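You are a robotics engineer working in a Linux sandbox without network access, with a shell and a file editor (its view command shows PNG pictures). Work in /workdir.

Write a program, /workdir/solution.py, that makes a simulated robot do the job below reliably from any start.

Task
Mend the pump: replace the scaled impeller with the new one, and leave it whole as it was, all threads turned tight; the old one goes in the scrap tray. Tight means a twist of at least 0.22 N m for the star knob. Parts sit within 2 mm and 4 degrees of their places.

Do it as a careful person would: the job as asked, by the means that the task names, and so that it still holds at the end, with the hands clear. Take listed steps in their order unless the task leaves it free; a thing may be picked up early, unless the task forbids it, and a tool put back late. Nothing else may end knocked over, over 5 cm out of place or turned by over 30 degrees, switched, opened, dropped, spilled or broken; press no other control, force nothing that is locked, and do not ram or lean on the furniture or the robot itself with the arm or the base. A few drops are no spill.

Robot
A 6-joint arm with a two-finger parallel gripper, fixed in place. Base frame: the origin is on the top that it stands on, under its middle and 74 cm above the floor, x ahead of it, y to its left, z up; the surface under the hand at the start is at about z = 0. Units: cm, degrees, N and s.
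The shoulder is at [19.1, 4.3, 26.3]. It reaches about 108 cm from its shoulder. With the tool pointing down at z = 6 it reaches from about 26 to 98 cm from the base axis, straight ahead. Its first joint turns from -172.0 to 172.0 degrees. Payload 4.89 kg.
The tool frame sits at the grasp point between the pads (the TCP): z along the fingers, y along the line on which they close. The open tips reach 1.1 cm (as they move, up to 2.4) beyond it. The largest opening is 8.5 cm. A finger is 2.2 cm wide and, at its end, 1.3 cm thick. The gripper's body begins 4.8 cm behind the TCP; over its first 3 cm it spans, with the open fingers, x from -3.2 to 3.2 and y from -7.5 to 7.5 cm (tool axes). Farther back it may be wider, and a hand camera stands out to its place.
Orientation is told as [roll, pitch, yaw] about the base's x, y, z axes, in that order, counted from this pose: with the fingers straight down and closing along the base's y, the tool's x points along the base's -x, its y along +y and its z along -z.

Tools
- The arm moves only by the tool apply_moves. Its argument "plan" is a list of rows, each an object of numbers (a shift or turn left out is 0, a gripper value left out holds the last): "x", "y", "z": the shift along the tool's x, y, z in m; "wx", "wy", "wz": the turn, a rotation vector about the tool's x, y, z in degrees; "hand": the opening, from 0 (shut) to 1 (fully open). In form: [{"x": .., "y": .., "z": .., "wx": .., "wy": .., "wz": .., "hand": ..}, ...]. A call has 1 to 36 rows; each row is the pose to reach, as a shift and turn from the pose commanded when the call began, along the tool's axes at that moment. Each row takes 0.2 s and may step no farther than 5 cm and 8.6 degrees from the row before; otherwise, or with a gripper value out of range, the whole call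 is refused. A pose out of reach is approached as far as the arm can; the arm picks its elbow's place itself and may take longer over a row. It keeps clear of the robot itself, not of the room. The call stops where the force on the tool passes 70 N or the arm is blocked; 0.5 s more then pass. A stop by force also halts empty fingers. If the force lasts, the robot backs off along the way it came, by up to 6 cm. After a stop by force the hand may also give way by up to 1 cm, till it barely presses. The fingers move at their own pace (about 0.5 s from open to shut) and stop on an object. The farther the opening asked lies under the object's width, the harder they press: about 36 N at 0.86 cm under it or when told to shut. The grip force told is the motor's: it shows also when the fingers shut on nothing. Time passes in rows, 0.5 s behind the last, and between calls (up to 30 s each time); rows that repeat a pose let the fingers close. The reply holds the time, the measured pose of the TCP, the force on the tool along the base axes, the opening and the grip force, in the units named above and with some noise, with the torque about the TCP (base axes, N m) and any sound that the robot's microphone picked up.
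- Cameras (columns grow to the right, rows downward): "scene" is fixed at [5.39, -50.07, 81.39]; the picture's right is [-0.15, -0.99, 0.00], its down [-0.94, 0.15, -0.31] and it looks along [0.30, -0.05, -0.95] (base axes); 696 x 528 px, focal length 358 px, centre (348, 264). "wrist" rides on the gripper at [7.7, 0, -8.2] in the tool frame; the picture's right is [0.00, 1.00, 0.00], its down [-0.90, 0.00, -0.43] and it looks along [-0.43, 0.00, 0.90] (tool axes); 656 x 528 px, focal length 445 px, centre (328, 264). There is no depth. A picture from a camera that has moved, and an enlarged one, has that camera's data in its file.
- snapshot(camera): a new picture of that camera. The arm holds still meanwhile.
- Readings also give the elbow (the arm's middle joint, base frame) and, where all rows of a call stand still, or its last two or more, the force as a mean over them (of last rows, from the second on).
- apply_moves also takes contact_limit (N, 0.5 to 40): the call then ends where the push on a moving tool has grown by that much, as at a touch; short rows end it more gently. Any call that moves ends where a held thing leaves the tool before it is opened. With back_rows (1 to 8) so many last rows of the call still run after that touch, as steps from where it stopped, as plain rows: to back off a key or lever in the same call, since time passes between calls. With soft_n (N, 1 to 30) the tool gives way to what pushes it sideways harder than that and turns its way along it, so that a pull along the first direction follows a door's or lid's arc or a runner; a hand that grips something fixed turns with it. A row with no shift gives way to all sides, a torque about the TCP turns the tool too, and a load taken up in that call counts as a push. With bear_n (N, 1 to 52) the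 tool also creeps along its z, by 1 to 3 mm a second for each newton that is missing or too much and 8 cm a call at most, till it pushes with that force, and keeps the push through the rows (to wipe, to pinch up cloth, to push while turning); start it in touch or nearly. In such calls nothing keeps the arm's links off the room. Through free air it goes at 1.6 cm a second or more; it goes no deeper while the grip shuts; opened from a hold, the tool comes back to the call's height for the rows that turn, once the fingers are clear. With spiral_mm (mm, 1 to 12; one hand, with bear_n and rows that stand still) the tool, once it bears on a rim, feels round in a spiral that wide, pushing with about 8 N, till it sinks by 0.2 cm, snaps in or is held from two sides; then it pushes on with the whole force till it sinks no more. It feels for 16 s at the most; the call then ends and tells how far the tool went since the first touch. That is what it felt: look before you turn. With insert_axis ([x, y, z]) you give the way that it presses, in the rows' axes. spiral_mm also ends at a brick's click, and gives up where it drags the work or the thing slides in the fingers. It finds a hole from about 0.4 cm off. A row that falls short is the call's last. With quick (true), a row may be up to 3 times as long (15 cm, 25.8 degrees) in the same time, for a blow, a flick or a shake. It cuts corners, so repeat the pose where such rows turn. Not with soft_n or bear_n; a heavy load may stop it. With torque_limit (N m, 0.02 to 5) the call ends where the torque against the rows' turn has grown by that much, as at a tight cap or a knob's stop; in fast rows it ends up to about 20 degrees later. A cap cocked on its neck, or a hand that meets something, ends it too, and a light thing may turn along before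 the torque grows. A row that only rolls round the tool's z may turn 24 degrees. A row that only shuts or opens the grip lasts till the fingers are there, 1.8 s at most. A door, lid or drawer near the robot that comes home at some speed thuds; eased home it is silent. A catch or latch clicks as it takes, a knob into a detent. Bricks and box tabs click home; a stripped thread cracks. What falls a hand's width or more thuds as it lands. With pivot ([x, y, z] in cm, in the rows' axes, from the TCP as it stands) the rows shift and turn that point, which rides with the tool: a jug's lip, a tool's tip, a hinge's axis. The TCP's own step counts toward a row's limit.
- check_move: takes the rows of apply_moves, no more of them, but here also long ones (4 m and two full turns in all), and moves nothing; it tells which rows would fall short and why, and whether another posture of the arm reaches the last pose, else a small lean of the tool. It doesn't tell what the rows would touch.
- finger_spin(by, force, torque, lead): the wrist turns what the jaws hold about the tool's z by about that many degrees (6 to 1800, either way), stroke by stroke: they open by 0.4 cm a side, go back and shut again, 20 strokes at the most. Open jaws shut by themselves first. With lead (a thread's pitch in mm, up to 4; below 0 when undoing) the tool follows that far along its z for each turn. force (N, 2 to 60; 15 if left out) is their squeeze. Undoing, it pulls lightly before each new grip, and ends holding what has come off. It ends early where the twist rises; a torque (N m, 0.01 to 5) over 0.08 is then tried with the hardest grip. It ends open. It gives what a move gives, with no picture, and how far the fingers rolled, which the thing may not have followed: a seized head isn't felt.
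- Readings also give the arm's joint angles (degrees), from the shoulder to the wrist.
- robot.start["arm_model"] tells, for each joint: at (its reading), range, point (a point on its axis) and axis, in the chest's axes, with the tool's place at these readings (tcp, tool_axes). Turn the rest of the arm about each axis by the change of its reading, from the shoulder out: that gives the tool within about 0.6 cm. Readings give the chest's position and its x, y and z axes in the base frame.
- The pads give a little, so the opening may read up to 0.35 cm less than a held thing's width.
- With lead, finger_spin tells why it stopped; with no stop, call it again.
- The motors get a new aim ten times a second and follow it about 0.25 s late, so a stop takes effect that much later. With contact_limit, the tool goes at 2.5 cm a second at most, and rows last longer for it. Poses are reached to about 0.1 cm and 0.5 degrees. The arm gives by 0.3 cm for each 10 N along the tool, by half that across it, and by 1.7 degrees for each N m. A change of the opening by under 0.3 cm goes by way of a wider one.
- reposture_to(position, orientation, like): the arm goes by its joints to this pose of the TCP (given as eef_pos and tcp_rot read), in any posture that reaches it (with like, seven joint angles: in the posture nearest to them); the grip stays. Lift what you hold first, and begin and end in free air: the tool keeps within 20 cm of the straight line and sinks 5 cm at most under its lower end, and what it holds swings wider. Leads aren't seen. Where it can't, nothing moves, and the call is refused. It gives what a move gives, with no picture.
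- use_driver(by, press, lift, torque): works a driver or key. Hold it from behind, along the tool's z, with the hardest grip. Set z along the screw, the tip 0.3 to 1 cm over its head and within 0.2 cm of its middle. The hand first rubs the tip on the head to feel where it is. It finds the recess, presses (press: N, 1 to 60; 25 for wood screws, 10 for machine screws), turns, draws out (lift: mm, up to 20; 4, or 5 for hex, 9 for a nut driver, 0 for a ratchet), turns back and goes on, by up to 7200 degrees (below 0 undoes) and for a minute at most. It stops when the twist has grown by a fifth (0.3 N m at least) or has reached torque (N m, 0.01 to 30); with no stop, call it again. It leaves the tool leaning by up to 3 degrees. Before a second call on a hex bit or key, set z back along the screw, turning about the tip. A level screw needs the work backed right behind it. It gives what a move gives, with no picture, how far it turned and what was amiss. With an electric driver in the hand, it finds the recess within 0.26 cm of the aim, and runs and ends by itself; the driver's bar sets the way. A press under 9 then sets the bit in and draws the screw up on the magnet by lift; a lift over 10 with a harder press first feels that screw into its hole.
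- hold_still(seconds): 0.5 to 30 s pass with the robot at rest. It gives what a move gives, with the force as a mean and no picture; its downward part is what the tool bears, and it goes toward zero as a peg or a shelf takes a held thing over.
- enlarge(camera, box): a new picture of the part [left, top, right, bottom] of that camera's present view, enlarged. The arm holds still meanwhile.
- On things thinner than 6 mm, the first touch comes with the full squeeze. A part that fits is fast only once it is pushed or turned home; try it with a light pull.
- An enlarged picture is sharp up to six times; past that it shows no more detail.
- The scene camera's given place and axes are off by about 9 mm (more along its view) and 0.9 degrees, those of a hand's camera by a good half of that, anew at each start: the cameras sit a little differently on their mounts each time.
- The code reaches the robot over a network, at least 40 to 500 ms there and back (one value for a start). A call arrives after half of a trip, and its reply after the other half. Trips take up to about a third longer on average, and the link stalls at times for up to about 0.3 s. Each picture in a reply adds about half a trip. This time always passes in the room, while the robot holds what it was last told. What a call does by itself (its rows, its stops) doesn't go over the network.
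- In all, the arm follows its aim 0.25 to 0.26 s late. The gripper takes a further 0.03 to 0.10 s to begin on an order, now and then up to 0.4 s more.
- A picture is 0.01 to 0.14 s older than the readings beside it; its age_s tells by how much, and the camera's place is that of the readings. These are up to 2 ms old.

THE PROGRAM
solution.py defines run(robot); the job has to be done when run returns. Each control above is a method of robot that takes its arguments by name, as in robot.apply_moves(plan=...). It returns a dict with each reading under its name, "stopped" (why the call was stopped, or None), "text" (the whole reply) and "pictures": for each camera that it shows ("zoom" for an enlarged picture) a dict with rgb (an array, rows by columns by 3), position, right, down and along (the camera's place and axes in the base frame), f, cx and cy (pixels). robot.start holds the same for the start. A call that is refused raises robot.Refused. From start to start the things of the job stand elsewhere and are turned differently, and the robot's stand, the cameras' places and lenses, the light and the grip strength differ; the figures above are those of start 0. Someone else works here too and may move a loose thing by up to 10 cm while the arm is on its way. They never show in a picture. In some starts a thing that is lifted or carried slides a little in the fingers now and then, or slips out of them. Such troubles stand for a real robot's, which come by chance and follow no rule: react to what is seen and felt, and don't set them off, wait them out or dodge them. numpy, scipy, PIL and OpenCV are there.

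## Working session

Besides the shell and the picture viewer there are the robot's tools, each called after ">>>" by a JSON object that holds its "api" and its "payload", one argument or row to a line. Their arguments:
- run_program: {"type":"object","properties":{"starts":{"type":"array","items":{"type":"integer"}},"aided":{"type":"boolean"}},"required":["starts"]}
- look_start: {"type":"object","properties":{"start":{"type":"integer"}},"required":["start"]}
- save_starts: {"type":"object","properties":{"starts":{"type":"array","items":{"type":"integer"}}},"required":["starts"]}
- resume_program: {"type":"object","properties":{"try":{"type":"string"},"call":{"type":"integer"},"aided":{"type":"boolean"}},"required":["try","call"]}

Start 0 reads:
clock: 0.0
eef_pos: [33.75, -42.13, 35.95]
tcp_rot: [0.0, 0.0, -0.1]
force: [0.2, 0.1, 0.7]
torque: [-0.01, 0.01, -0.02]
grip_width: 8.5
gripper_force: 0.1
joint angles: [-72.0, 0.6, 0.0, 102.2, 102.7, 90.0, -71.9]
elbow: [6.73, -0.13, 69.09]
chest position: [0.0, 0.03, 26.3]
chest axes: [[1.0, -0.0004, 0.0], [0.0004, 1.0, 0.0], [0.0, 0.0, 1.0]]
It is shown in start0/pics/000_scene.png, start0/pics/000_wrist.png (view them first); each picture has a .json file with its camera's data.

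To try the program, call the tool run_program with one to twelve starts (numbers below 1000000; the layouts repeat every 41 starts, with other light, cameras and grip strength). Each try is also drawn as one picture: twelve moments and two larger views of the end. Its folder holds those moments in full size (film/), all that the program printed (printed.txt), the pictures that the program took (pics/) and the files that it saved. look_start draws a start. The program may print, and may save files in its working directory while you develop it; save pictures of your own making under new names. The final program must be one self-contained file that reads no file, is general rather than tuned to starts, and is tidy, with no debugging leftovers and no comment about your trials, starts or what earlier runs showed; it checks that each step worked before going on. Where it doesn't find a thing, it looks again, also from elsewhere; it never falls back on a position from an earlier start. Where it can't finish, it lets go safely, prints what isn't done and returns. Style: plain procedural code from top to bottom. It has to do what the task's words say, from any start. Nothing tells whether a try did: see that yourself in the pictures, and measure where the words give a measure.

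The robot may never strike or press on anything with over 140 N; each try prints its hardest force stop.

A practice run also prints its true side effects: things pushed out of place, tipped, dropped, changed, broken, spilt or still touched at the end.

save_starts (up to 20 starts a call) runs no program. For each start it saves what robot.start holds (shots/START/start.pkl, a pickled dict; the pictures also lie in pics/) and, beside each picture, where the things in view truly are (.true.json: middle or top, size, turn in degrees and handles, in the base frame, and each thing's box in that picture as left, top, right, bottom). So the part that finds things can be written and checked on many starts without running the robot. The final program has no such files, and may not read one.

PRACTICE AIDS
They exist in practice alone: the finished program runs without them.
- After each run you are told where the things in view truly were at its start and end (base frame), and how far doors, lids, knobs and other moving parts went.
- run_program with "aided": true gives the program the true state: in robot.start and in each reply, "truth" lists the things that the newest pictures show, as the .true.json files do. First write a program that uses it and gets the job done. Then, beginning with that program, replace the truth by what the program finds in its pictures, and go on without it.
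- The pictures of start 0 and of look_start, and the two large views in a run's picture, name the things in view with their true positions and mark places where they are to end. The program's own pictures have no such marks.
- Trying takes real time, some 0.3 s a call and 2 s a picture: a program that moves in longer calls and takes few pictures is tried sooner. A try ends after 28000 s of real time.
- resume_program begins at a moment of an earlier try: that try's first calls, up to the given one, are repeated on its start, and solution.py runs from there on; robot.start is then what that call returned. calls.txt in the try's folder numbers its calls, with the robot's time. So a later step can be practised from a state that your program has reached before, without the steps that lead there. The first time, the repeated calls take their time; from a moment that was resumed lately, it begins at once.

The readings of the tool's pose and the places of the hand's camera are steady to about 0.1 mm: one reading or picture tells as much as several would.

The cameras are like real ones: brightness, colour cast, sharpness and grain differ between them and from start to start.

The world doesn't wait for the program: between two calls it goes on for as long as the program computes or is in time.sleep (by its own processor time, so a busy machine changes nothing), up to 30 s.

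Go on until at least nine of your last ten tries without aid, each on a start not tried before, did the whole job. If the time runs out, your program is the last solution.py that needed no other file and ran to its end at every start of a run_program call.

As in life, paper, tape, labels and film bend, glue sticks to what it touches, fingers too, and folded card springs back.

```bash
cd /workdir; ls -laR . | head -50; cat start0/pics/*.json; nproc; free -g; python3 --version
```

```text
.:
total 16
drwxr-xr-x  4 agent agent 4096 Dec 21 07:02 .
drwxr-xr-x 22 root  root  4096 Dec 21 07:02 ..
drwxr-xr-x  2 agent agent 4096 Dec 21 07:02 pics
drwxr-xr-x  3 agent agent 4096 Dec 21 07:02 start0

./pics:
total 8
drwxr-xr-x 2 agent agent 4096 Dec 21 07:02 .
drwxr-xr-x 4 agent agent 4096 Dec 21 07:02 ..

./start0:
total 12
drwxr-xr-x 3 agent agent 4096 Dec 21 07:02 .
drwxr-xr-x 4 agent agent 4096 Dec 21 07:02 ..
drwxr-xr-x 2 agent agent 4096 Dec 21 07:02 pics

./start0/pics:
total 832
drwxr-xr-x 2 agent agent   4096 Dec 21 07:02 .
drwxr-xr-x 3 agent agent   4096 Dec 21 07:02 ..
-rw-r--r-- 1 agent agent    196 Jan  1  1970 000_scene.json
-rw-r--r-- 1 agent agent 468842 Jan  1  1970 000_scene.png
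-rw-r--r-- 1 agent agent    195 Jan  1  1970 000_wrist.json
-rw-r--r-- 1 agent agent 360839 Jan  1  1970 000_wrist.png
{"position": [5.39, -50.07, 81.39], "right": [-0.1549, -0.9879, 0.0], "down": [-0.9401, 0.1474, -0.3074], "along": [0.3037, -0.0476, -0.9516], "f": 357.5, "cx": 348.0, "cy": 264.0, "age_s": 0.073}{"position": [26.04, -42.06, 44.24], "right": [0.0016, 1.0, -0.0008], "down": [0.9027, -0.0012, 0.4304], "along": [0.4304, -0.0014, -0.9027], "f": 444.8, "cx": 328.0, "cy": 264.0, "age_s": 0.037}2
               total        used        free      shared  buff/cache   available
Mem:               3           0           3           0           0           3
Swap:              0           0           0
Python 3.13.15
```

View /workdir/start0/pics/000_scene.png

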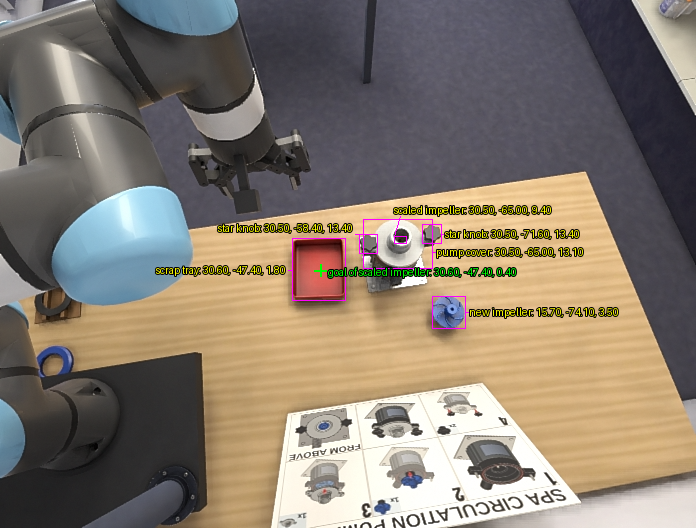

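View /workdir/start0/pics/000_wrist.png

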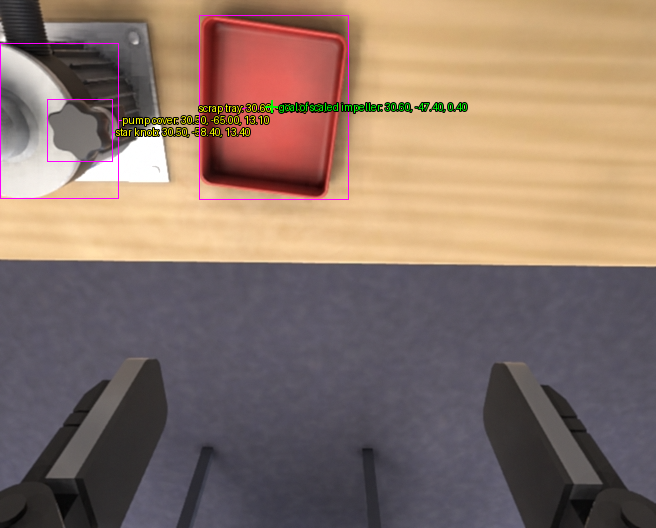

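>>> {"api": "save_starts", "payload": {
  "starts": [0,1,2,3,4,5,6,7,8,9,10,11,12,13,14,15,16,17,18,19]
}}

```text
shots/0: start.pkl, pics/000_scene.true.json, pics/000_wrist.true.json
shots/1: start.pkl, pics/000_scene.true.json, pics/000_wrist.true.json
shots/2: start.pkl, pics/000_scene.true.json, pics/000_wrist.true.json
shots/3: start.pkl, pics/000_scene.true.json, pics/000_wrist.true.json
shots/4: start.pkl, pics/000_scene.true.json, pics/000_wrist.true.json
shots/5: start.pkl, pics/000_scene.true.json, pics/000_wrist.true.json
shots/6: start.pkl, pics/000_scene.true.json, pics/000_wrist.true.json
shots/7: start.pkl, pics/000_scene.true.json, pics/000_wrist.true.json
shots/8: start.pkl, pics/000_scene.true.json, pics/000_wrist.true.json
shots/9: start.pkl, pics/000_scene.true.json, pics/000_wrist.true.json
shots/10: start.pkl, pics/000_scene.true.json, pics/000_wrist.true.json
shots/11: start.pkl, pics/000_scene.true.json, pics/000_wrist.true.json
shots/12: start.pkl, pics/000_scene.true.json, pics/000_wrist.true.json
shots/13: start.pkl, pics/000_scene.true.json, pics/000_wrist.true.json
shots/14: start.pkl, pics/000_scene.true.json, pics/000_wrist.true.json
shots/15: start.pkl, pics/000_scene.true.json, pics/000_wrist.true.json
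shots/16: start.pkl, pics/000_scene.true.json, pics/000_wrist.true.json
shots/17: start.pkl, pics/000_scene.true.json, pics/000_wrist.true.json
shots/18: start.pkl, pics/000_scene.true.json, pics/000_wrist.true.json
shots/19: start.pkl, pics/000_scene.true.json, pics/000_wrist.true.json
```

```bash
cd /workdir; ls -R shots/0; cat shots/0/pics/000_scene.true.json; echo; cat shots/0/pics/000_wrist.true.json; echo; python3 -c "
import pickle
d=pickle.load(open('shots/0/start.pkl','rb'))
for k,v in d.items():
    if k=='pictures':
        for c,p in v.items(): print(c,{a:(b if a!='rgb' else b.shape) for a,b in p.items()})
    else: print(k,repr(v))
"; pip list 2>/dev/null
```

```text
shots/0:
pics
start.pkl

shots/0/pics:
000_scene.json
000_scene.png
000_scene.true.json
000_wrist.json
000_wrist.png
000_wrist.true.json
{"time_s": 0.0, "things": [{"name": "new impeller", "centre": [15.7, -74.1, 3.5], "size": [7.0, 7.0, 7.0], "yaw": 5.0, "tilt": 0, "foot_top_z": [0.0, 7.0], "box": [432, 296, 465, 328]}, {"name": "pump cover", "centre": [30.5, -65.0, 13.1], "size": [15.6, 10.6, 5.0], "yaw": 90.0, "tilt": 0, "foot_top_z": [10.6, 15.6], "box": [363, 219, 432, 268]}, {"name": "star knob", "centre": [30.5, -71.6, 13.4], "size": [3.5, 3.8, 2.7], "yaw": 90.0, "tilt": 0, "foot_top_z": [12.0, 14.7], "box": [422, 224, 441, 243]}, {"name": "star knob", "centre": [30.5, -58.4, 13.4], "size": [3.5, 3.8, 2.7], "yaw": 90.0, "tilt": 0, "foot_top_z": [12.0, 14.7], "box": [359, 234, 377, 253]}, {"name": "scaled impeller", "centre": [30.5, -65.0, 9.4], "size": [7.0, 7.0, 7.0], "yaw": 90.0, "tilt": 0, "foot_top_z": [5.9, 12.9], "box": [394, 236, 406, 243]}, {"name": "pump scrap", "top": [30.6, -47.4, 0.4], "size": [13.4, 11.4], "yaw": 173.0}, {"name": "scrap tray", "centre": [30.6, -47.4, 1.8],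 "size": [14.0, 12.0, 3.5], "yaw": 173.0, "tilt": 0, "foot_top_z": [0.0, 3.5], "box": [292, 238, 345, 300]}]}
{"time_s": 0.0, "things": [{"name": "new impeller", "centre": [15.7, -74.1, 3.5], "size": [7.0, 7.0, 7.0], "yaw": 5.0, "tilt": 0, "foot_top_z": [0.0, 7.0]}, {"name": "pump cover", "centre": [30.5, -65.0, 13.1], "size": [15.6, 10.6, 5.0], "yaw": 90.0, "tilt": 0, "foot_top_z": [10.6, 15.6], "box": [0, 43, 118, 198]}, {"name": "star knob", "centre": [30.5, -71.6, 13.4], "size": [3.5, 3.8, 2.7], "yaw": 90.0, "tilt": 0, "foot_top_z": [12.0, 14.7]}, {"name": "star knob", "centre": [30.5, -58.4, 13.4], "size": [3.5, 3.8, 2.7], "yaw": 90.0, "tilt": 0, "foot_top_z": [12.0, 14.7], "box": [47, 99, 112, 161]}, {"name": "scaled impeller", "centre": [30.5, -65.0, 9.4], "size": [7.0, 7.0, 7.0], "yaw": 90.0, "tilt": 0, "foot_top_z": [5.9, 12.9]}, {"name": "pump scrap", "top": [30.6, -47.4, 0.4], "size": [13.4, 11.4], "yaw": 173.0}, {"name": "scrap tray", "centre": [30.6, -47.4, 1.8], "size": [14.0, 12.0, 3.5], "yaw": 173.0, "tilt": 0, "foot_top_z": [0.0, 3.5], "box": [199, 15, 348, 199]}]}
stopped None
text 'clock: 0.0\neef_pos: [33.75, -42.13, 35.95]\ntcp_rot: [0.0, 0.0, -0.1]\nforce: [0.2, 0.1, 0.7]\ntorque: [-0.01, 0.01, -0.02]\ngrip_width: 8.5\ngripper_force: 0.1\njoint angles: [-72.0, 0.6, 0.0, 102.2, 102.7, 90.0, -71.9]\nelbow: [6.73, -0.13, 69.09]\nchest position: [0.0, 0.03, 26.3]\nchest axes: [[1.0, -0.0004, 0.0], [0.0004, 1.0, 0.0], [0.0, 0.0, 1.0]]'
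clock 0.0
eef_pos [33.75, -42.13, 35.95]
tcp_rot [0.0, 0.0, -0.1]
force [0.2, 0.1, 0.7]
torque [-0.01, 0.01, -0.02]
grip_width 8.5
gripper_force 0.1
joint angles [-72.0, 0.6, 0.0, 102.2, 102.7, 90.0, -71.9]
elbow [6.73, -0.13, 69.09]
chest position [0.0, 0.03, 26.3]
chest axes [[1.0, -0.0004, 0.0], [0.0004, 1.0, 0.0], [0.0, 0.0, 1.0]]
scene {'position': array([  5.39, -50.07,  81.39]), 'right': array([-0.1549, -0.9879,  0.    ]), 'down': array([-0.9401,  0.1474, -0.3074]), 'along': array([ 0.3037, -0.0476, -0.9516]), 'f': 357.5, 'cx': 348.0, 'cy': 264.0, 'age_s': 0.073, 'rgb': (528, 696, 3)}
wrist {'position': array([ 26.04, -42.06,  44.24]), 'right': array([ 1.6e-03,  1.0e+00, -8.0e-04]), 'down': array([ 0.9027, -0.0012,  0.4304]), 'along': array([ 0.4304, -0.0014, -0.9027]), 'f': 444.8, 'cx': 328.0, 'cy': 264.0, 'age_s': 0.037, 'rgb': (528, 656, 3)}
arm_model {'at': [-72.01, 0.56, 0.0, 102.17, 102.73, 90.0, -71.94], 'range': [[-170.0, 170.0], [-95.0, 112.0], [0.0, 0.0], [2.0, 164.0], [-66.0, 273.0], [-170.0, 170.0], [-175.0, 175.0]], 'point': [[6.0, 0.0, 0.0], [19.13, 4.26, 0.0], [19.13, 4.26, 0.0], [6.79, -0.18, 42.5], [18.6, -36.55, 33.86], [30.68, -32.63, 33.86], [33.77, -42.14, 23.86]], 'axis': [[0.0, 0.0, 1.0], [0.9511, 0.3088, 0.0], [0.0, 0.0, 0.0], [0.9511, 0.3088, 0.0], [-0.9511, -0.3088, 0.0], [-0.3088, 0.9511, 0.0], [0.0, 0.0, -1.0]], 'slides': [False, False, False, False, False, False, False], 'tcp': [33.77, -42.14, 9.66], 'tool_axes': [[-1.0, 0.0013, 0.0], [0.0013, 1.0, 0.0], [0.0, 0.0, -1.0]]}
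```

>>> {"api": "save_starts", "payload": {
  "starts": [20,21,22,23,24,25,26,27,28,29,30,31,32,33,34,35,36,37,38,39]
}}

```text
shots/20: start.pkl, pics/000_scene.true.json, pics/000_wrist.true.json
shots/21: start.pkl, pics/000_scene.true.json, pics/000_wrist.true.json
shots/22: start.pkl, pics/000_scene.true.json, pics/000_wrist.true.json
shots/23: start.pkl, pics/000_scene.true.json, pics/000_wrist.true.json
shots/24: start.pkl, pics/000_scene.true.json, pics/000_wrist.true.json
shots/25: start.pkl, pics/000_scene.true.json, pics/000_wrist.true.json
shots/26: start.pkl, pics/000_scene.true.json, pics/000_wrist.true.json
shots/27: start.pkl, pics/000_scene.true.json, pics/000_wrist.true.json
shots/28: start.pkl, pics/000_scene.true.json, pics/000_wrist.true.json
shots/29: start.pkl, pics/000_scene.true.json, pics/000_wrist.true.json
shots/30: start.pkl, pics/000_scene.true.json, pics/000_wrist.true.json
shots/31: start.pkl, pics/000_scene.true.json, pics/000_wrist.true.json
shots/32: start.pkl, pics/000_scene.true.json, pics/000_wrist.true.json
shots/33: start.pkl, pics/000_scene.true.json, pics/000_wrist.true.json
shots/34: start.pkl, pics/000_scene.true.json, pics/000_wrist.true.json
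shots/35: start.pkl, pics/000_scene.true.json, pics/000_wrist.true.json
shots/36: start.pkl, pics/000_scene.true.json, pics/000_wrist.true.json
shots/37: start.pkl, pics/000_scene.true.json, pics/000_wrist.true.json
shots/38: start.pkl, pics/000_scene.true.json, pics/000_wrist.true.json
shots/39: start.pkl, pics/000_scene.true.json, pics/000_wrist.true.json
```

```bash
cd /workdir; mkdir -p dev; python3 -c "
import pickle,json,numpy as np,cv2
ims=[]
for s in range(40):
    d=pickle.load(open(f'shots/{s}/start.pkl','rb'))
    t=json.load(open(f'shots/{s}/pics/000_scene.true.json'))
    print(s,d['eef_pos'],d['tcp_rot'],d['joint angles'],d['pictures']['scene']['position'],d['pictures']['scene']['f'],d['pictures']['wrist']['f'])
    for x in t['things']:
        print('     ',x['name'],x.get('centre',x.get('top')),x['size'],x['yaw'],x.get('tilt'),x.get('foot_top_z'))
    ims.append(d['pictures']['scene']['rgb'])
for k in range(0,40,6):
    g=ims[k:k+6]
    while len(g)<6:g.append(g[0]*0)
    m=np.vstack([np.hstack(g[:3]),np.hstack(g[3:])])
    cv2.imwrite(f'dev/m{k}.png',m[:,:,::-1])
"
```

```text
0 [33.75, -42.13, 35.95] [0.0, 0.0, -0.1] [-72.0, 0.6, 0.0, 102.2, 102.7, 90.0, -71.9] [  5.39 -50.07  81.39] 357.5 444.8
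      new impeller [15.7, -74.1, 3.5] [7.0, 7.0, 7.0] 5.0 0 [0.0, 7.0]
      pump cover [30.5, -65.0, 13.1] [15.6, 10.6, 5.0] 90.0 0 [10.6, 15.6]
      star knob [30.5, -71.6, 13.4] [3.5, 3.8, 2.7] 90.0 0 [12.0, 14.7]
      star knob [30.5, -58.4, 13.4] [3.5, 3.8, 2.7] 90.0 0 [12.0, 14.7]
      scaled impeller [30.5, -65.0, 9.4] [7.0, 7.0, 7.0] 90.0 0 [5.9, 12.9]
      pump scrap [30.6, -47.4, 0.4] [13.4, 11.4] 173.0 None None
      scrap tray [30.6, -47.4, 1.8] [14.0, 12.0, 3.5] 173.0 0 [0.0, 3.5]
1 [6.89, -62.05, 36.24] [0.0, 0.0, -0.1] [-101.6, 16.3, 0.0, 83.4, 99.8, 90.0, -101.5] [ 39.34 -49.97  65.51] 305.1 444.8
      new impeller [24.0, -86.3, 3.5] [7.0, 7.0, 7.0] 20.0 0 [0.0, 7.0]
      pump cover [30.5, -65.0, 13.1] [15.6, 10.6, 5.0] 90.0 0 [10.6, 15.6]
      star knob [30.5, -71.6, 13.4] [3.5, 3.8, 2.7] 90.0 0 [12.0, 14.7]
      star knob [30.5, -58.4, 13.4] [3.5, 3.8, 2.7] 90.0 0 [12.0, 14.7]
      scaled impeller [30.5, -65.0, 9.4] [7.0, 7.0, 7.0] 90.0 0 [5.9, 12.9]
      pump scrap [23.4, -43.1, 0.4] [13.4, 11.4] 62.0 None None
      leaflet [-0.6, -67.7, 13.3] [42.0, 19.3, 26.5] 96.0 0 [0.0, 26.5]
      scrap tray [23.4, -43.1, 1.8] [14.0, 12.0, 3.5] 62.0 0 [0.0, 3.5]
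2 [61.31, 2.4, 33.65] [0.0, 0.0, 0.0] [-11.6, 8.3, 0.0, 97.3, 105.6, 90.0, -11.5] [  5.77 -65.01  81.59] 283.6 444.8
      new impeller [13.1, -79.1, 3.5] [7.0, 7.0, 7.0] 1.0 0 [0.0, 7.0]
      pump cover [30.4, -65.0, 13.1] [15.6, 10.6, 5.0] 90.0 0 [10.6, 15.6]
      star knob [30.4, -71.6, 13.4] [3.5, 3.8, 2.7] 90.0 0 [12.0, 14.7]
      star knob [30.4, -58.4, 13.4] [3.5, 3.8, 2.7] 90.0 0 [12.0, 14.7]
      scaled impeller [30.4, -65.0, 9.4] [7.0, 7.0, 7.0] 90.0 0 [5.9, 12.9]
      pump scrap [15.6, -43.4, 0.4] [13.4, 11.4] 128.0 None None
      rubber gasket [33.3, 13.0, 1.9] [8.4, 8.4, 0.4] 90.0 0 [1.7, 2.1]
      gasket rest [33.3, 13.0, 0.9] [10.0, 10.0, 1.7] 90.0 0 [0.0, 1.7]
3 [43.07, -44.11, 39.95] [0.0, 0.0, 0.0] [-63.3, 9.7, 0.0, 86.2, 95.9, 90.0, -63.3] [  5.75 -50.24  65.6 ] 316.3 444.8
      new impeller [13.1, -70.3, 3.5] [7.0, 7.0, 7.0] 179.0 0 [0.0, 7.0]
      pump cover [30.4, -65.0, 13.1] [15.6, 10.6, 5.0] 90.0 0 [10.6, 15.6]
      star knob [30.4, -71.6, 13.4] [3.5, 3.8, 2.7] 90.0 0 [12.0, 14.7]
      star knob [30.4, -58.4, 13.4] [3.5, 3.8, 2.7] 90.0 0 [12.0, 14.7]
      scaled impeller [30.4, -65.0, 9.4] [7.0, 7.0, 7.0] 90.0 0 [5.9, 12.9]
      pump scrap [25.1, -42.9, 0.4] [13.4, 11.4] 62.0 None None
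      scrap tray [25.1, -42.9, 1.8] [14.0, 12.0, 3.5] 62.0 0 [0.0, 3.5]
4 [38.33, -24.85, 42.43] [0.0, 0.0, -0.1] [-56.7, -14.6, 0.0, 105.7, 91.2, 90.0, -56.6] [  5.61 -49.95  81.48] 314.8 444.8
      new impeller [32.9, -82.2, 3.5] [7.0, 7.0, 7.0] -63.0 0 [0.0, 7.0]
      pump cover [30.5, -65.0, 13.1] [15.6, 10.6, 5.0] 90.0 0 [10.6, 15.6]
      star knob [30.5, -71.6, 13.4] [3.5, 3.8, 2.7] 90.0 0 [12.0, 14.7]
      star knob [30.5, -58.4, 13.4] [3.5, 3.8, 2.7] 90.0 0 [12.0, 14.7]
      scaled impeller [30.5, -65.0, 9.4] [7.0, 7.0, 7.0] 90.0 0 [5.9, 12.9]
      pump scrap [18.7, -44.5, 0.4] [13.4, 11.4] 77.0 None None
5 [37.87, -24.07, 35.84] [0.0, 0.0, -0.1] [-56.6, -14.8, 0.0, 115.6, 100.8, 90.0, -56.6] [  5.75 -64.95  81.58] 271.4 444.8
      new impeller [25.7, -79.7, 3.5] [7.0, 7.0, 7.0] 29.0 0 [0.0, 7.0]
      pump cover [30.5, -65.0, 13.1] [15.6, 10.6, 5.0] 90.0 0 [10.6, 15.6]
      star knob [30.5, -71.6, 13.4] [3.5, 3.8, 2.7] 90.0 0 [12.0, 14.7]
      star knob [30.5, -58.4, 13.4] [3.5, 3.8, 2.7] 90.0 0 [12.0, 14.7]
      scaled impeller [30.5, -65.0, 9.4] [7.0, 7.0, 7.0] 90.0 0 [5.9, 12.9]
      pump scrap [23.1, -45.7, 0.4] [13.4, 11.4] 73.0 None None
      scrap tray [23.1, -45.7, 1.8] [14.0, 12.0, 3.5] 73.0 0 [0.0, 3.5]
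6 [38.97, -35.42, 41.0] [0.0, 0.0, 0.0] [-63.1, -3.3, 0.0, 98.4, 95.1, 90.0, -63.0] [  5.86 -50.11  65.67] 288.2 444.8
      new impeller [23.3, -77.8, 3.5] [7.0, 7.0, 7.0] 173.0 0 [0.0, 7.0]
      pump cover [30.4, -65.0, 13.1] [15.6, 10.6, 5.0] 90.0 0 [10.6, 15.6]
      star knob [30.4, -71.6, 13.4] [3.5, 3.8, 2.7] 90.0 0 [12.0, 14.7]
      star knob [30.4, -58.4, 13.4] [3.5, 3.8, 2.7] 90.0 0 [12.0, 14.7]
      scaled impeller [30.4, -65.0, 9.4] [7.0, 7.0, 7.0] 90.0 0 [5.9, 12.9]
      pump scrap [34.2, -45.8, 0.4] [13.4, 11.4] 82.0 None None
      scrap tray [34.2, -45.8, 1.8] [14.0, 12.0, 3.5] 82.0 0 [0.0, 3.5]
7 [-10.23, -37.46, 44.13] [0.0, 0.0, -0.1] [86.0, -85.5, 0.0, 76.6, -9.0, 90.0, 86.0] [ 39.62 -49.52  81.49] 233.2 444.8
      new impeller [26.5, -77.9, 3.5] [7.0, 7.0, 7.0] 17.0 0 [0.0, 7.0]
      pump cover [30.3, -65.0, 13.1] [15.6, 10.6, 5.0] 90.0 0 [10.6, 15.6]
      star knob [30.3, -71.6, 13.4] [3.5, 3.8, 2.7] 90.0 0 [12.0, 14.7]
      star knob [30.3, -58.4, 13.4] [3.5, 3.8, 2.7] 90.0 0 [12.0, 14.7]
      scaled impeller [30.3, -65.0, 9.4] [7.0, 7.0, 7.0] 90.0 0 [5.9, 12.9]
      pump scrap [25.4, -44.3, 0.4] [13.4, 11.4] 95.0 None None
8 [61.49, 3.39, 33.64] [0.0, 0.0, 0.0] [-10.5, 8.6, 0.0, 96.9, 105.5, 90.0, -10.4] [ 22.47 -64.71  81.46] 268.1 444.8
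      new impeller [21.7, -82.1, 3.5] [7.0, 7.0, 7.0] -28.0 0 [0.0, 7.0]
      pump cover [30.4, -65.0, 13.1] [15.6, 10.6, 5.0] 90.0 0 [10.6, 15.6]
      star knob [30.4, -71.6, 13.4] [3.5, 3.8, 2.7] 90.0 0 [12.0, 14.7]
      star knob [30.4, -58.4, 13.4] [3.5, 3.8, 2.7] 90.0 0 [12.0, 14.7]
      scaled impeller [30.4, -65.0, 9.4] [7.0, 7.0, 7.0] 90.0 0 [5.9, 12.9]
      pump scrap [20.3, -50.7, 0.4] [13.4, 11.4] 92.0 None None
      rubber gasket [33.3, 13.0, 1.9] [8.4, 8.4, 0.4] 90.0 0 [1.7, 2.1]
      gasket rest [33.3, 13.0, 0.9] [10.0, 10.0, 1.7] 90.0 0 [0.0, 1.7]
9 [27.03, 46.96, 42.77] [0.0, 0.0, 0.0] [50.8, 0.7, 0.0, 92.0, 92.7, 90.0, 50.8] [39.88 64.15 65.67] 357.7 444.8
      new impeller [72.5, 7.7, 3.5] [7.0, 7.0, 7.0] 144.0 0 [0.0, 7.0]
      pump cover [50.0, 20.5, 13.1] [15.6, 10.6, 5.0] 180.0 0 [10.6, 15.6]
      star knob [56.6, 20.5, 13.3] [3.5, 3.8, 2.7] 180.0 0 [12.0, 14.7]
      star knob [43.4, 20.5, 13.3] [3.5, 3.8, 2.7] 180.0 0 [12.0, 14.7]
      pump scrap [30.0, 23.1, 0.4] [13.4, 11.4] -147.0 None None
10 [32.52, 35.39, 34.07] [0.0, 0.0, -0.1] [35.5, -7.7, 0.0, 112.7, 105.0, 90.0, 35.6] [40.5  64.25 65.7 ] 300.3 444.8
      new impeller [68.8, 6.2, 3.5] [7.0, 7.0, 7.0] 161.0 0 [0.0, 7.0]
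      pump cover [50.0, 30.5, 13.1] [15.6, 10.6, 5.0] 180.0 0 [10.6, 15.6]
      star knob [56.6, 30.5, 13.3] [3.5, 3.8, 2.7] 180.0 0 [12.0, 14.7]
      star knob [43.4, 30.5, 13.3] [3.5, 3.8, 2.7] 180.0 0 [12.0, 14.7]
      pump scrap [33.1, 28.1, 0.4] [13.4, 11.4] -175.0 None None
      scrap tray [33.1, 28.1, 1.8] [14.0, 12.0, 3.5] -175.0 0 [0.0, 3.5]
11 [7.94, -62.19, 33.31] [0.0, 0.0, -0.1] [-100.6, 17.4, 0.0, 86.5, 103.8, 90.0, -100.5] [ 39.6  -50.27  65.42] 265.0 444.8
      new impeller [17.4, -84.1, 3.5] [7.0, 7.0, 7.0] 153.0 0 [0.0, 7.0]
      pump cover [30.5, -65.0, 13.1] [15.6, 10.6, 5.0] 90.0 0 [10.6, 15.6]
      star knob [30.5, -71.6, 13.4] [3.5, 3.8, 2.7] 90.0 0 [12.0, 14.7]
      star knob [30.5, -58.4, 13.4] [3.5, 3.8, 2.7] 90.0 0 [12.0, 14.7]
      scaled impeller [30.5, -65.0, 9.4] [7.0, 7.0, 7.0] 90.0 0 [5.9, 12.9]
      pump scrap [25.2, -39.6, 0.4] [13.4, 11.4] 61.0 None None
      leaflet [-3.5, -66.4, 13.3] [42.0, 19.3, 26.5] 80.0 0 [0.0, 26.5]
      scrap tray [25.2, -39.6, 1.8] [14.0, 12.0, 3.5] 61.0 0 [0.0, 3.5]
12 [38.7, 26.32, 34.3] [0.0, 0.1, 0.0] [20.2, -11.2, 0.0, 115.2, 103.9, 89.9, 20.2] [39.82 64.07 81.75] 329.8 444.8
      new impeller [65.5, 18.3, 3.5] [7.0, 7.0, 7.0] 148.0 0 [0.0, 7.0]
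      pump cover [50.0, 25.5, 13.1] [15.6, 10.6, 5.0] 180.0 0 [10.6, 15.6]
      star knob [56.6, 25.5, 13.3] [3.5, 3.8, 2.7] 180.0 0 [12.0, 14.7]
      star knob [43.4, 25.5, 13.3] [3.5, 3.8, 2.7] 180.0 0 [12.0, 14.7]
      scaled impeller [50.0, 25.5, 9.4] [7.0, 7.0, 7.0] 180.0 0 [5.9, 12.9]
      pump scrap [34.7, 27.5, 0.4] [13.4, 11.4] -170.0 None None
      scrap tray [34.7, 27.5, 1.8] [14.0, 12.0, 3.5] -170.0 0 [0.0, 3.5]
13 [57.72, 18.06, 41.72] [0.0, 0.0, 0.0] [5.1, 5.4, 0.0, 88.5, 93.9, 90.0, 5.1] [ 5.53 64.14 65.82] 323.9 444.8
      new impeller [83.5, 14.4, 3.5] [7.0, 7.0, 7.0] 103.0 0 [0.0, 7.0]
      pump cover [55.0, 25.5, 13.1] [15.6, 10.6, 5.0] -180.0 0 [10.6, 15.6]
      star knob [61.6, 25.5, 13.3] [3.5, 3.8, 2.7] -180.0 0 [12.0, 14.7]
      star knob [48.4, 25.5, 13.3] [3.5, 3.8, 2.7] -180.0 0 [12.0, 14.7]
      scaled impeller [55.0, 25.5, 9.4] [7.0, 7.0, 7.0] 180.0 0 [5.9, 12.9]
      pump scrap [38.6, 17.1, 0.4] [13.4, 11.4] 170.0 None None
      leaflet [45.3, -4.1, 13.3] [42.0, 19.3, 26.5] 175.0 0 [0.0, 26.5]
14 [50.43, 11.34, 42.98] [0.0, 0.0, 0.0] [-2.7, -7.2, 0.0, 99.1, 91.9, 90.0, -2.7] [39.73 64.18 81.66] 348.4 444.8
      new impeller [50.0, 16.1, 3.5] [7.0, 7.0, 7.0] -175.0 0 [0.0, 7.0]
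      pump cover [50.0, 30.5, 13.1] [15.6, 10.6, 5.0] -180.0 0 [10.6, 15.6]
      star knob [56.6, 30.5, 13.3] [3.5, 3.8, 2.7] -180.0 0 [12.0, 14.7]
      star knob [43.4, 30.5, 13.3] [3.5, 3.8, 2.7] -180.0 0 [12.0, 14.7]
      scaled impeller [50.0, 30.5, 9.4] [7.0, 7.0, 7.0] 180.0 0 [5.9, 12.9]
      pump scrap [35.0, 20.4, 0.4] [13.4, 11.4] -173.0 None None
      leaflet [56.2, -7.3, 13.3] [42.0, 19.3, 26.5] -177.0 0 [0.0, 26.5]
15 [40.01, 35.83, 41.81] [0.0, 0.0, 0.0] [30.7, -2.1, 0.0, 96.1, 94.0, 90.0, 30.8] [ 5.85 64.31 81.94] 332.0 444.8
      new impeller [71.1, 32.0, 3.5] [7.0, 7.0, 7.0] -149.0 0 [0.0, 7.0]
      pump cover [50.0, 25.5, 13.1] [15.6, 10.6, 5.0] 180.0 0 [10.6, 15.6]
      star knob [56.6, 25.5, 13.3] [3.5, 3.8, 2.7] 180.0 0 [12.0, 14.7]
      star knob [43.4, 25.5, 13.3] [3.5, 3.8, 2.7] 180.0 0 [12.0, 14.7]
      scaled impeller [50.0, 25.5, 9.4] [7.0, 7.0, 7.0] 180.0 0 [5.9, 12.9]
      pump scrap [37.0, 8.8, 0.4] [13.4, 11.4] -144.0 None None
16 [44.1, -19.46, 40.91] [0.0, 0.0, -0.1] [-45.3, -11.5, 0.0, 105.6, 94.2, 90.0, -45.2] [  5.67 -64.75  81.54] 273.1 444.8
      new impeller [28.2, -77.8, 3.5] [7.0, 7.0, 7.0] -82.0 0 [0.0, 7.0]
      pump cover [25.5, -60.0, 13.1] [15.6, 10.6, 5.0] 90.0 0 [10.6, 15.6]
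      star knob [25.5, -66.6, 13.4] [3.5, 3.8, 2.7] 90.0 0 [12.0, 14.7]
      star knob [25.5, -53.4, 13.4] [3.5, 3.8, 2.7] 90.0 0 [12.0, 14.7]
      scaled impeller [25.5, -60.0, 9.4] [7.0, 7.0, 7.0] 90.0 0 [5.9, 12.9]
      pump scrap [14.6, -44.1, 0.4] [13.4, 11.4] 121.0 None None
17 [33.64, 37.6, 43.69] [0.0, 0.0, 0.0] [37.0, -6.1, 0.0, 97.1, 91.0, 90.0, 37.0] [39.68 64.24 65.63] 317.8 444.8
      new impeller [65.6, 11.0, 3.5] [7.0, 7.0, 7.0] 114.0 0 [0.0, 7.0]
      pump cover [50.0, 20.5, 13.1] [15.6, 10.6, 5.0] 180.0 0 [10.6, 15.6]
      star knob [56.6, 20.5, 13.3] [3.5, 3.8, 2.7] 180.0 0 [12.0, 14.7]
      star knob [43.4, 20.5, 13.3] [3.5, 3.8, 2.7] 180.0 0 [12.0, 14.7]
      scaled impeller [50.0, 20.5, 9.4] [7.0, 7.0, 7.0] 180.0 0 [5.9, 12.9]
      pump scrap [28.7, 22.2, 0.4] [13.4, 11.4] 160.0 None None
18 [38.47, -25.12, 35.49] [0.0, 0.0, -0.1] [-56.8, -13.0, 0.0, 114.8, 101.8, 90.0, -56.7] [ 21.6  -64.42  81.54] 288.3 444.8
      new impeller [30.2, -54.9, 3.5] [7.0, 7.0, 7.0] -115.0 0 [0.0, 7.0]
      pump cover [30.5, -40.0, 13.1] [15.6, 10.6, 5.0] 90.0 0 [10.6, 15.6]
      star knob [30.5, -46.6, 13.4] [3.5, 3.8, 2.7] 90.0 0 [12.0, 14.7]
      star knob [30.5, -33.4, 13.4] [3.5, 3.8, 2.7] 90.0 0 [12.0, 14.7]
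      scaled impeller [30.5, -40.0, 9.4] [7.0, 7.0, 7.0] 90.0 0 [5.9, 12.9]
      pump scrap [27.8, -20.6, 0.4] [13.4, 11.4] 64.0 None None
      scrap tray [27.8, -20.6, 1.8] [14.0, 12.0, 3.5] 64.0 0 [0.0, 3.5]
19 [42.94, -20.4, 43.13] [-0.1, 0.1, -0.1] [-47.2, -12.2, 0.0, 103.0, 90.8, 90.1, -47.1] [ 22.12 -64.44  81.46] 295.7 444.8
      new impeller [23.0, -55.3, 3.5] [7.0, 7.0, 7.0] -179.0 0 [0.0, 7.0]
      pump cover [30.3, -65.0, 13.1] [15.6, 10.6, 5.0] 90.0 0 [10.6, 15.6]
      star knob [30.3, -71.6, 13.4] [3.5, 3.8, 2.7] 90.0 0 [12.0, 14.7]
      star knob [30.3, -58.4, 13.4] [3.5, 3.8, 2.7] 90.0 0 [12.0, 14.7]
      scaled impeller [30.3, -65.0, 9.4] [7.0, 7.0, 7.0] 90.0 0 [5.9, 12.9]
      pump scrap [26.3, -41.7, 0.4] [13.4, 11.4] 89.0 None None
20 [61.49, 3.42, 33.65] [0.0, 0.0, 0.0] [-10.5, 8.6, 0.0, 96.9, 105.5, 90.0, -10.4] [  5.8  -65.13  81.63] 243.8 444.8
      new impeller [13.7, -76.2, 3.5] [7.0, 7.0, 7.0] -39.0 0 [0.0, 7.0]
      pump cover [30.4, -65.0, 13.1] [15.6, 10.6, 5.0] 90.0 0 [10.6, 15.6]
      star knob [30.4, -71.6, 13.4] [3.5, 3.8, 2.7] 90.0 0 [12.0, 14.7]
      star knob [30.4, -58.4, 13.4] [3.5, 3.8, 2.7] 90.0 0 [12.0, 14.7]
      scaled impeller [30.4, -65.0, 9.4] [7.0, 7.0, 7.0] 90.0 0 [5.9, 12.9]
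      pump scrap [23.7, -45.9, 0.4] [13.4, 11.4] -97.0 None None
      rubber gasket [33.3, 13.0, 1.9] [8.4, 8.4, 0.4] 90.0 0 [1.7, 2.1]
      gasket rest [33.3, 13.0, 0.9] [10.0, 10.0, 1.7] 90.0 0 [0.0, 1.7]
21 [16.99, -50.28, 35.26] [0.0, 0.0, -0.1] [-92.7, 2.2, 0.0, 101.6, 103.8, 90.0, -92.7] [ 39.46 -65.25  81.48] 276.3 444.8
      new impeller [25.6, -82.9, 3.5] [7.0, 7.0, 7.0] -58.0 0 [0.0, 7.0]
      pump cover [30.5, -65.0, 13.1] [15.6, 10.6, 5.0] 90.0 0 [10.6, 15.6]
      star knob [30.5, -71.6, 13.4] [3.5, 3.8, 2.7] 90.0 0 [12.0, 14.7]
      star knob [30.5, -58.4, 13.4] [3.5, 3.8, 2.7] 90.0 0 [12.0, 14.7]
      scaled impeller [30.5, -65.0, 9.4] [7.0, 7.0, 7.0] 90.0 0 [5.9, 12.9]
      pump scrap [28.0, -47.1, 0.4] [13.4, 11.4] 171.0 None None
      scrap tray [28.0, -47.1, 1.8] [14.0, 12.0, 3.5] 171.0 0 [0.0, 3.5]
      leaflet [-4.9, -63.0, 13.3] [42.0, 19.3, 26.5] 83.0 0 [0.0, 26.5]
22 [60.49, 0.95, 34.09] [0.0, 0.0, 0.0] [-13.2, 6.7, 0.0, 98.4, 105.1, 90.0, -13.2] [22.46 64.38 81.58] 325.0 444.8
      new impeller [80.4, 13.6, 3.5] [7.0, 7.0, 7.0] -143.0 0 [0.0, 7.0]
      pump cover [55.0, 25.5, 13.1] [15.6, 10.6, 5.0] -180.0 0 [10.6, 15.6]
      star knob [61.6, 25.5, 13.3] [3.5, 3.8, 2.7] -180.0 0 [12.0, 14.7]
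      star knob [48.4, 25.5, 13.3] [3.5, 3.8, 2.7] -180.0 0 [12.0, 14.7]
      pump scrap [34.2, 25.8, 0.4] [13.4, 11.4] 169.0 None None
      leaflet [64.6, -13.2, 13.3] [42.0, 19.3, 26.5] -172.0 0 [0.0, 26.5]
23 [32.65, 49.64, 35.76] [0.0, 0.0, 0.0] [48.0, 8.7, 0.0, 93.6, 102.3, 90.0, 48.0] [40.07 49.7  81.36] 347.0 444.8
      new impeller [78.7, 23.3, 3.5] [7.0, 7.0, 7.0] -140.0 0 [0.0, 7.0]
      pump cover [55.0, 25.5, 13.1] [15.6, 10.6, 5.0] 180.0 0 [10.6, 15.6]
      star knob [61.6, 25.5, 13.3] [3.5, 3.8, 2.7] 180.0 0 [12.0, 14.7]
      star knob [48.4, 25.5, 13.3] [3.5, 3.8, 2.7] 180.0 0 [12.0, 14.7]
      scaled impeller [55.0, 25.5, 9.4] [7.0, 7.0, 7.0] 180.0 0 [5.9, 12.9]
      pump scrap [35.4, 25.4, 0.4] [13.4, 11.4] -160.0 None None
      scrap tray [35.4, 25.4, 1.8] [14.0, 12.0, 3.5] -160.0 0 [0.0, 3.5]
24 [46.07, 9.5, 42.74] [0.0, 0.0, 0.0] [-5.7, -14.0, 0.0, 104.9, 90.9, 90.0, -5.7] [22.57 49.42 65.61] 269.8 444.8
      new impeller [70.0, 6.3, 3.5] [7.0, 7.0, 7.0] 156.0 0 [0.0, 7.0]
      pump cover [50.0, 25.5, 13.1] [15.6, 10.6, 5.0] -180.0 0 [10.6, 15.6]
      star knob [56.6, 25.5, 13.3] [3.5, 3.8, 2.7] -180.0 0 [12.0, 14.7]
      star knob [43.4, 25.5, 13.3] [3.5, 3.8, 2.7] -180.0 0 [12.0, 14.7]
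      scaled impeller [50.0, 25.5, 9.4] [7.0, 7.0, 7.0] 180.0 0 [5.9, 12.9]
      pump scrap [24.3, 27.9, 0.4] [13.4, 11.4] 146.0 None None
      leaflet [59.2, -13.0, 13.3] [42.0, 19.3, 26.5] -176.0 0 [0.0, 26.5]
25 [41.63, 12.3, 42.86] [0.0, 0.0, 0.0] [-1.8, -19.2, 0.0, 108.3, 89.1, 90.0, -1.8] [ 5.42 64.12 65.78] 285.1 444.8
      new impeller [54.8, 33.8, 3.5] [7.0, 7.0, 7.0] 29.0 0 [0.0, 7.0]
      pump cover [40.0, 30.5, 13.1] [15.6, 10.6, 5.0] -180.0 0 [10.6, 15.6]
      star knob [46.6, 30.5, 13.3] [3.5, 3.8, 2.7] -180.0 0 [12.0, 14.7]
      star knob [33.4, 30.5, 13.3] [3.5, 3.8, 2.7] -180.0 0 [12.0, 14.7]
      scaled impeller [40.0, 30.5, 9.4] [7.0, 7.0, 7.0] 180.0 0 [5.9, 12.9]
      pump scrap [20.6, 31.5, 0.4] [13.4, 11.4] 121.0 None None
      leaflet [46.6, -4.5, 13.3] [42.0, 19.3, 26.5] -165.0 0 [0.0, 26.5]
26 [59.78, -1.57, 42.78] [0.0, 0.0, 0.0] [-16.1, 4.0, 0.0, 88.5, 92.5, 90.0, -16.1] [40.37 64.08 81.79] 287.6 444.8
      new impeller [55.9, 13.6, 3.5] [7.0, 7.0, 7.0] -71.0 0 [0.0, 7.0]
      pump cover [50.0, 30.5, 13.1] [15.6, 10.6, 5.0] -180.0 0 [10.6, 15.6]
      star knob [56.6, 30.5, 13.3] [3.5, 3.8, 2.7] -180.0 0 [12.0, 14.7]
      star knob [43.4, 30.5, 13.3] [3.5, 3.8, 2.7] -180.0 0 [12.0, 14.7]
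      scaled impeller [50.0, 30.5, 9.4] [7.0, 7.0, 7.0] 180.0 0 [5.9, 12.9]
      pump scrap [36.4, 20.3, 0.4] [13.4, 11.4] -168.0 None None
      leaflet [40.8, -6.1, 13.3] [42.0, 19.3, 26.5] 174.0 0 [0.0, 26.5]
27 [-10.96, -54.92, 31.14] [0.0, 0.0, -0.1] [86.4, -93.2, 0.0, 56.4, -36.8, 90.0, 86.4] [  5.15 -50.41  65.41] 300.4 444.8
      new impeller [23.3, -83.0, 3.5] [7.0, 7.0, 7.0] 93.0 0 [0.0, 7.0]
      pump cover [30.5, -65.0, 13.1] [15.6, 10.6, 5.0] 90.0 0 [10.6, 15.6]
      star knob [30.5, -71.6, 13.4] [3.5, 3.8, 2.7] 90.0 0 [12.0, 14.7]
      star knob [30.5, -58.4, 13.4] [3.5, 3.8, 2.7] 90.0 0 [12.0, 14.7]
      scaled impeller [30.5, -65.0, 9.4] [7.0, 7.0, 7.0] 90.0 0 [5.9, 12.9]
      pump scrap [26.2, -45.7, 0.4] [13.4, 11.4] 127.0 None None
      leaflet [-6.7, -77.4, 13.3] [42.0, 19.3, 26.5] 93.0 0 [0.0, 26.5]
28 [46.35, -31.07, 43.88] [0.0, 0.0, 0.0] [-52.8, 0.1, 0.0, 91.0, 91.1, 90.0, -52.7] [  5.58 -49.57  81.55] 293.7 444.8
      new impeller [34.5, -79.5, 3.5] [7.0, 7.0, 7.0] 32.0 0 [0.0, 7.0]
      pump cover [30.4, -55.0, 13.1] [15.6, 10.6, 5.0] 90.0 0 [10.6, 15.6]
      star knob [30.4, -61.6, 13.4] [3.5, 3.8, 2.7] 90.0 0 [12.0, 14.7]
      star knob [30.4, -48.4, 13.4] [3.5, 3.8, 2.7] 90.0 0 [12.0, 14.7]
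      scaled impeller [30.4, -55.0, 9.4] [7.0, 7.0, 7.0] 90.0 0 [5.9, 12.9]
      pump scrap [33.6, -38.4, 0.4] [13.4, 11.4] 161.0 None None
29 [25.16, -36.96, 40.08] [0.0, 0.0, 0.0] [-81.4, -13.1, 0.0, 108.1, 95.0, 90.0, -81.4] [  5.74 -50.1   65.56] 258.1 444.8
      new impeller [53.4, -53.6, 3.5] [7.0, 7.0, 7.0] -103.0 0 [0.0, 7.0]
      pump cover [39.2, -45.6, 13.1] [15.6, 10.6, 5.0] 135.0 0 [10.6, 15.6]
      star knob [43.9, -50.3, 13.3] [3.5, 3.8, 2.7] 135.0 0 [12.0, 14.7]
      star knob [34.6, -40.9, 13.3] [3.5, 3.8, 2.7] 135.0 0 [12.0, 14.7]
      scaled impeller [39.2, -45.6, 9.4] [7.0, 7.0, 7.0] 135.0 0 [5.9, 12.9]
      pump scrap [15.1, -35.6, 0.4] [13.4, 11.4] 113.0 None None
      scrap tray [15.1, -35.6, 1.8] [14.0, 12.0, 3.5] 113.0 0 [0.0, 3.5]
30 [23.49, 50.45, 41.83] [0.0, 0.0, 0.0] [56.3, 3.5, 0.0, 90.5, 93.9, 90.0, 56.3] [39.91 64.25 81.57] 291.3 444.8
      new impeller [61.1, 14.1, 3.5] [7.0, 7.0, 7.0] 147.0 0 [0.0, 7.0]
      pump cover [50.0, 30.5, 13.1] [15.6, 10.6, 5.0] 180.0 0 [10.6, 15.6]
      star knob [56.6, 30.5, 13.3] [3.5, 3.8, 2.7] 180.0 0 [12.0, 14.7]
      star knob [43.4, 30.5, 13.3] [3.5, 3.8, 2.7] 180.0 0 [12.0, 14.7]
      pump scrap [28.4, 35.2, 0.4] [13.4, 11.4] -170.0 None None
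      scrap tray [28.4, 35.2, 1.8] [14.0, 12.0, 3.5] -170.0 0 [0.0, 3.5]
31 [33.02, 36.48, 35.28] [0.0, 0.0, 0.0] [36.3, -6.4, 0.0, 109.8, 103.4, 90.0, 36.3] [40.37 64.59 81.45] 310.6 444.8
      new impeller [76.3, 13.1, 3.5] [7.0, 7.0, 7.0] -48.0 0 [0.0, 7.0]
      pump cover [55.0, 30.5, 13.1] [15.6, 10.6, 5.0] 180.0 0 [10.6, 15.6]
      star knob [61.6, 30.5, 13.3] [3.5, 3.8, 2.7] 180.0 0 [12.0, 14.7]
      star knob [48.4, 30.5, 13.3] [3.5, 3.8, 2.7] 180.0 0 [12.0, 14.7]
      pump scrap [37.1, 34.4, 0.4] [13.4, 11.4] -168.0 None None
      scrap tray [37.1, 34.4, 1.8] [14.0, 12.0, 3.5] -168.0 0 [0.0, 3.5]
      leaflet [43.3, 3.0, 13.3] [42.0, 19.3, 26.5] 177.0 0 [0.0, 26.5]
32 [15.88, -41.95, 40.38] [0.0, 0.0, -0.1] [-94.9, -11.0, 0.0, 106.0, 95.0, 90.0, -94.8] [  5.82 -64.73  65.66] 284.5 444.8
      new impeller [30.6, -73.1, 3.5] [7.0, 7.0, 7.0] -175.0 0 [0.0, 7.0]
      pump cover [25.5, -60.0, 13.1] [15.6, 10.6, 5.0] 90.0 0 [10.6, 15.6]
      star knob [25.5, -66.6, 13.4] [3.5, 3.8, 2.7] 90.0 0 [12.0, 14.7]
      star knob [25.5, -53.4, 13.4] [3.5, 3.8, 2.7] 90.0 0 [12.0, 14.7]
      scaled impeller [25.5, -60.0, 9.4] [7.0, 7.0, 7.0] 90.0 0 [5.9, 12.9]
      pump scrap [21.4, -34.0, 0.4] [13.4, 11.4] 92.0 None None
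      scrap tray [21.4, -34.0, 1.8] [14.0, 12.0, 3.5] 92.0 0 [0.0, 3.5]
33 [30.52, -39.56, 40.97] [0.0, 0.0, 0.0] [-75.0, -6.1, 0.0, 101.0, 95.0, 90.0, -75.0] [40.55 63.98 81.94] 271.4 444.8
      new impeller [80.6, -43.8, 3.5] [7.0, 7.0, 7.0] 7.0 0 [0.0, 7.0]
      pump cover [60.5, -24.4, 13.1] [15.6, 10.6, 5.0] 135.0 0 [10.6, 15.6]
      star knob [65.1, -29.0, 13.3] [3.5, 3.8, 2.7] 135.0 0 [12.0, 14.7]
      star knob [55.8, -19.7, 13.3] [3.5, 3.8, 2.7] 135.0 0 [12.0, 14.7]
      pump scrap [42.2, -12.7, 0.4] [13.4, 11.4] -42.0 None None
      leaflet [44.4, -58.2, 13.3] [42.0, 19.3, 26.5] 122.0 0 [0.0, 26.5]
34 [36.95, -47.27, 36.16] [0.0, 0.0, 0.0] [-70.4, 8.9, 0.0, 92.7, 101.7, 90.0, -70.4] [  5.09 -64.79  81.35] 339.6 444.8
      new impeller [18.4, -82.7, 3.5] [7.0, 7.0, 7.0] -177.0 0 [0.0, 7.0]
      pump cover [30.4, -65.0, 13.1] [15.6, 10.6, 5.0] 90.0 0 [10.6, 15.6]
      star knob [30.4, -71.6, 13.4] [3.5, 3.8, 2.7] 90.0 0 [12.0, 14.7]
      star knob [30.4, -58.4, 13.4] [3.5, 3.8, 2.7] 90.0 0 [12.0, 14.7]
      scaled impeller [30.4, -65.0, 9.4] [7.0, 7.0, 7.0] 90.0 0 [5.9, 12.9]
      pump scrap [15.1, -54.2, 0.4] [13.4, 11.4] 114.0 None None
      scrap tray [15.1, -54.2, 1.8] [14.0, 12.0, 3.5] 114.0 0 [0.0, 3.5]
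35 [52.74, 37.07, 38.19] [0.0, 0.0, 0.0] [25.4, 12.7, 0.0, 85.2, 97.8, 90.0, 25.4] [22.18 49.04 65.77] 281.6 444.8
      new impeller [64.1, 20.7, 3.5] [7.0, 7.0, 7.0] -117.0 0 [0.0, 7.0]
      pump cover [45.0, 20.5, 13.1] [15.6, 10.6, 5.0] 180.0 0 [10.6, 15.6]
      star knob [51.6, 20.5, 13.3] [3.5, 3.8, 2.7] 180.0 0 [12.0, 14.7]
      star knob [38.4, 20.5, 13.3] [3.5, 3.8, 2.7] 180.0 0 [12.0, 14.7]
      scaled impeller [45.0, 20.5, 9.4] [7.0, 7.0, 7.0] 180.0 0 [5.9, 12.9]
      pump scrap [26.0, 23.8, 0.4] [13.4, 11.4] -55.0 None None
36 [48.62, 25.36, 42.87] [0.0, 0.0, 0.0] [15.1, -1.9, 0.0, 94.4, 92.5, 90.0, 15.1] [39.78 63.99 65.86] 274.2 444.8
      new impeller [61.7, 20.7, 3.5] [7.0, 7.0, 7.0] 160.0 0 [0.0, 7.0]
      pump cover [45.0, 30.5, 13.1] [15.6, 10.6, 5.0] -180.0 0 [10.6, 15.6]
      star knob [51.6, 30.5, 13.3] [3.5, 3.8, 2.7] -180.0 0 [12.0, 14.7]
      star knob [38.4, 30.5, 13.3] [3.5, 3.8, 2.7] -180.0 0 [12.0, 14.7]
      scaled impeller [45.0, 30.5, 9.4] [7.0, 7.0, 7.0] 180.0 0 [5.9, 12.9]
      pump scrap [26.8, 31.5, 0.4] [13.4, 11.4] -166.0 None None
      leaflet [50.4, -1.1, 13.3] [42.0, 19.3, 26.5] -180.0 0 [0.0, 26.5]
37 [43.5, -1.84, 43.95] [-0.1, -0.1, 0.0] [-23.7, -19.4, 0.0, 106.8, 87.5, 90.0, -23.7] [ 5.52 64.04 65.94] 313.8 444.8
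      new impeller [73.1, 27.8, 3.5] [7.0, 7.0, 7.0] 0.0 0 [0.0, 7.0]
      pump cover [50.0, 30.5, 13.1] [15.6, 10.6, 5.0] 180.0 0 [10.6, 15.6]
      star knob [56.6, 30.5, 13.3] [3.5, 3.8, 2.7] 180.0 0 [12.0, 14.7]
      star knob [43.4, 30.5, 13.3] [3.5, 3.8, 2.7] 180.0 0 [12.0, 14.7]
      pump scrap [32.4, 22.3, 0.4] [13.4, 11.4] -141.0 None None
      leaflet [61.1, -4.8, 13.3] [42.0, 19.3, 26.5] 172.0 0 [0.0, 26.5]
38 [40.67, -29.61, 38.94] [0.0, 0.0, -0.1] [-57.6, -7.1, 0.0, 104.9, 97.8, 90.0, -57.5] [  5.07 -64.52  81.42] 259.9 444.8
      new impeller [10.7, -81.8, 3.5] [7.0, 7.0, 7.0] 48.0 0 [0.0, 7.0]
      pump cover [30.5, -65.0, 13.1] [15.6, 10.6, 5.0] 90.0 0 [10.6, 15.6]
      star knob [30.5, -71.6, 13.4] [3.5, 3.8, 2.7] 90.0 0 [12.0, 14.7]
      star knob [30.5, -58.4, 13.4] [3.5, 3.8, 2.7] 90.0 0 [12.0, 14.7]
      scaled impeller [30.5, -65.0, 9.4] [7.0, 7.0, 7.0] 90.0 0 [5.9, 12.9]
      pump scrap [29.1, -43.6, 0.4] [13.4, 11.4] 177.0 None None
      scrap tray [29.1, -43.6, 1.8] [14.0, 12.0, 3.5] 177.0 0 [0.0, 3.5]
39 [60.28, 15.0, 41.31] [-0.1, 0.0, -0.1] [1.7, 7.6, 0.0, 86.6, 94.2, 90.0, 1.8] [ 5.88 50.   65.68] 275.5 444.8
      new impeller [37.9, 8.7, 3.5] [7.0, 7.0, 7.0] 143.0 0 [0.0, 7.0]
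      pump cover [45.0, 20.5, 13.1] [15.6, 10.6, 5.0] 180.0 0 [10.6, 15.6]
      star knob [51.6, 20.5, 13.3] [3.5, 3.8, 2.7] 180.0 0 [12.0, 14.7]
      star knob [38.4, 20.5, 13.3] [3.5, 3.8, 2.7] 180.0 0 [12.0, 14.7]
      pump scrap [26.7, 24.7, 0.4] [13.4, 11.4] 145.0 None None
      leaflet [51.3, -12.4, 13.3] [42.0, 19.3, 26.5] 165.0 0 [0.0, 26.5]
```

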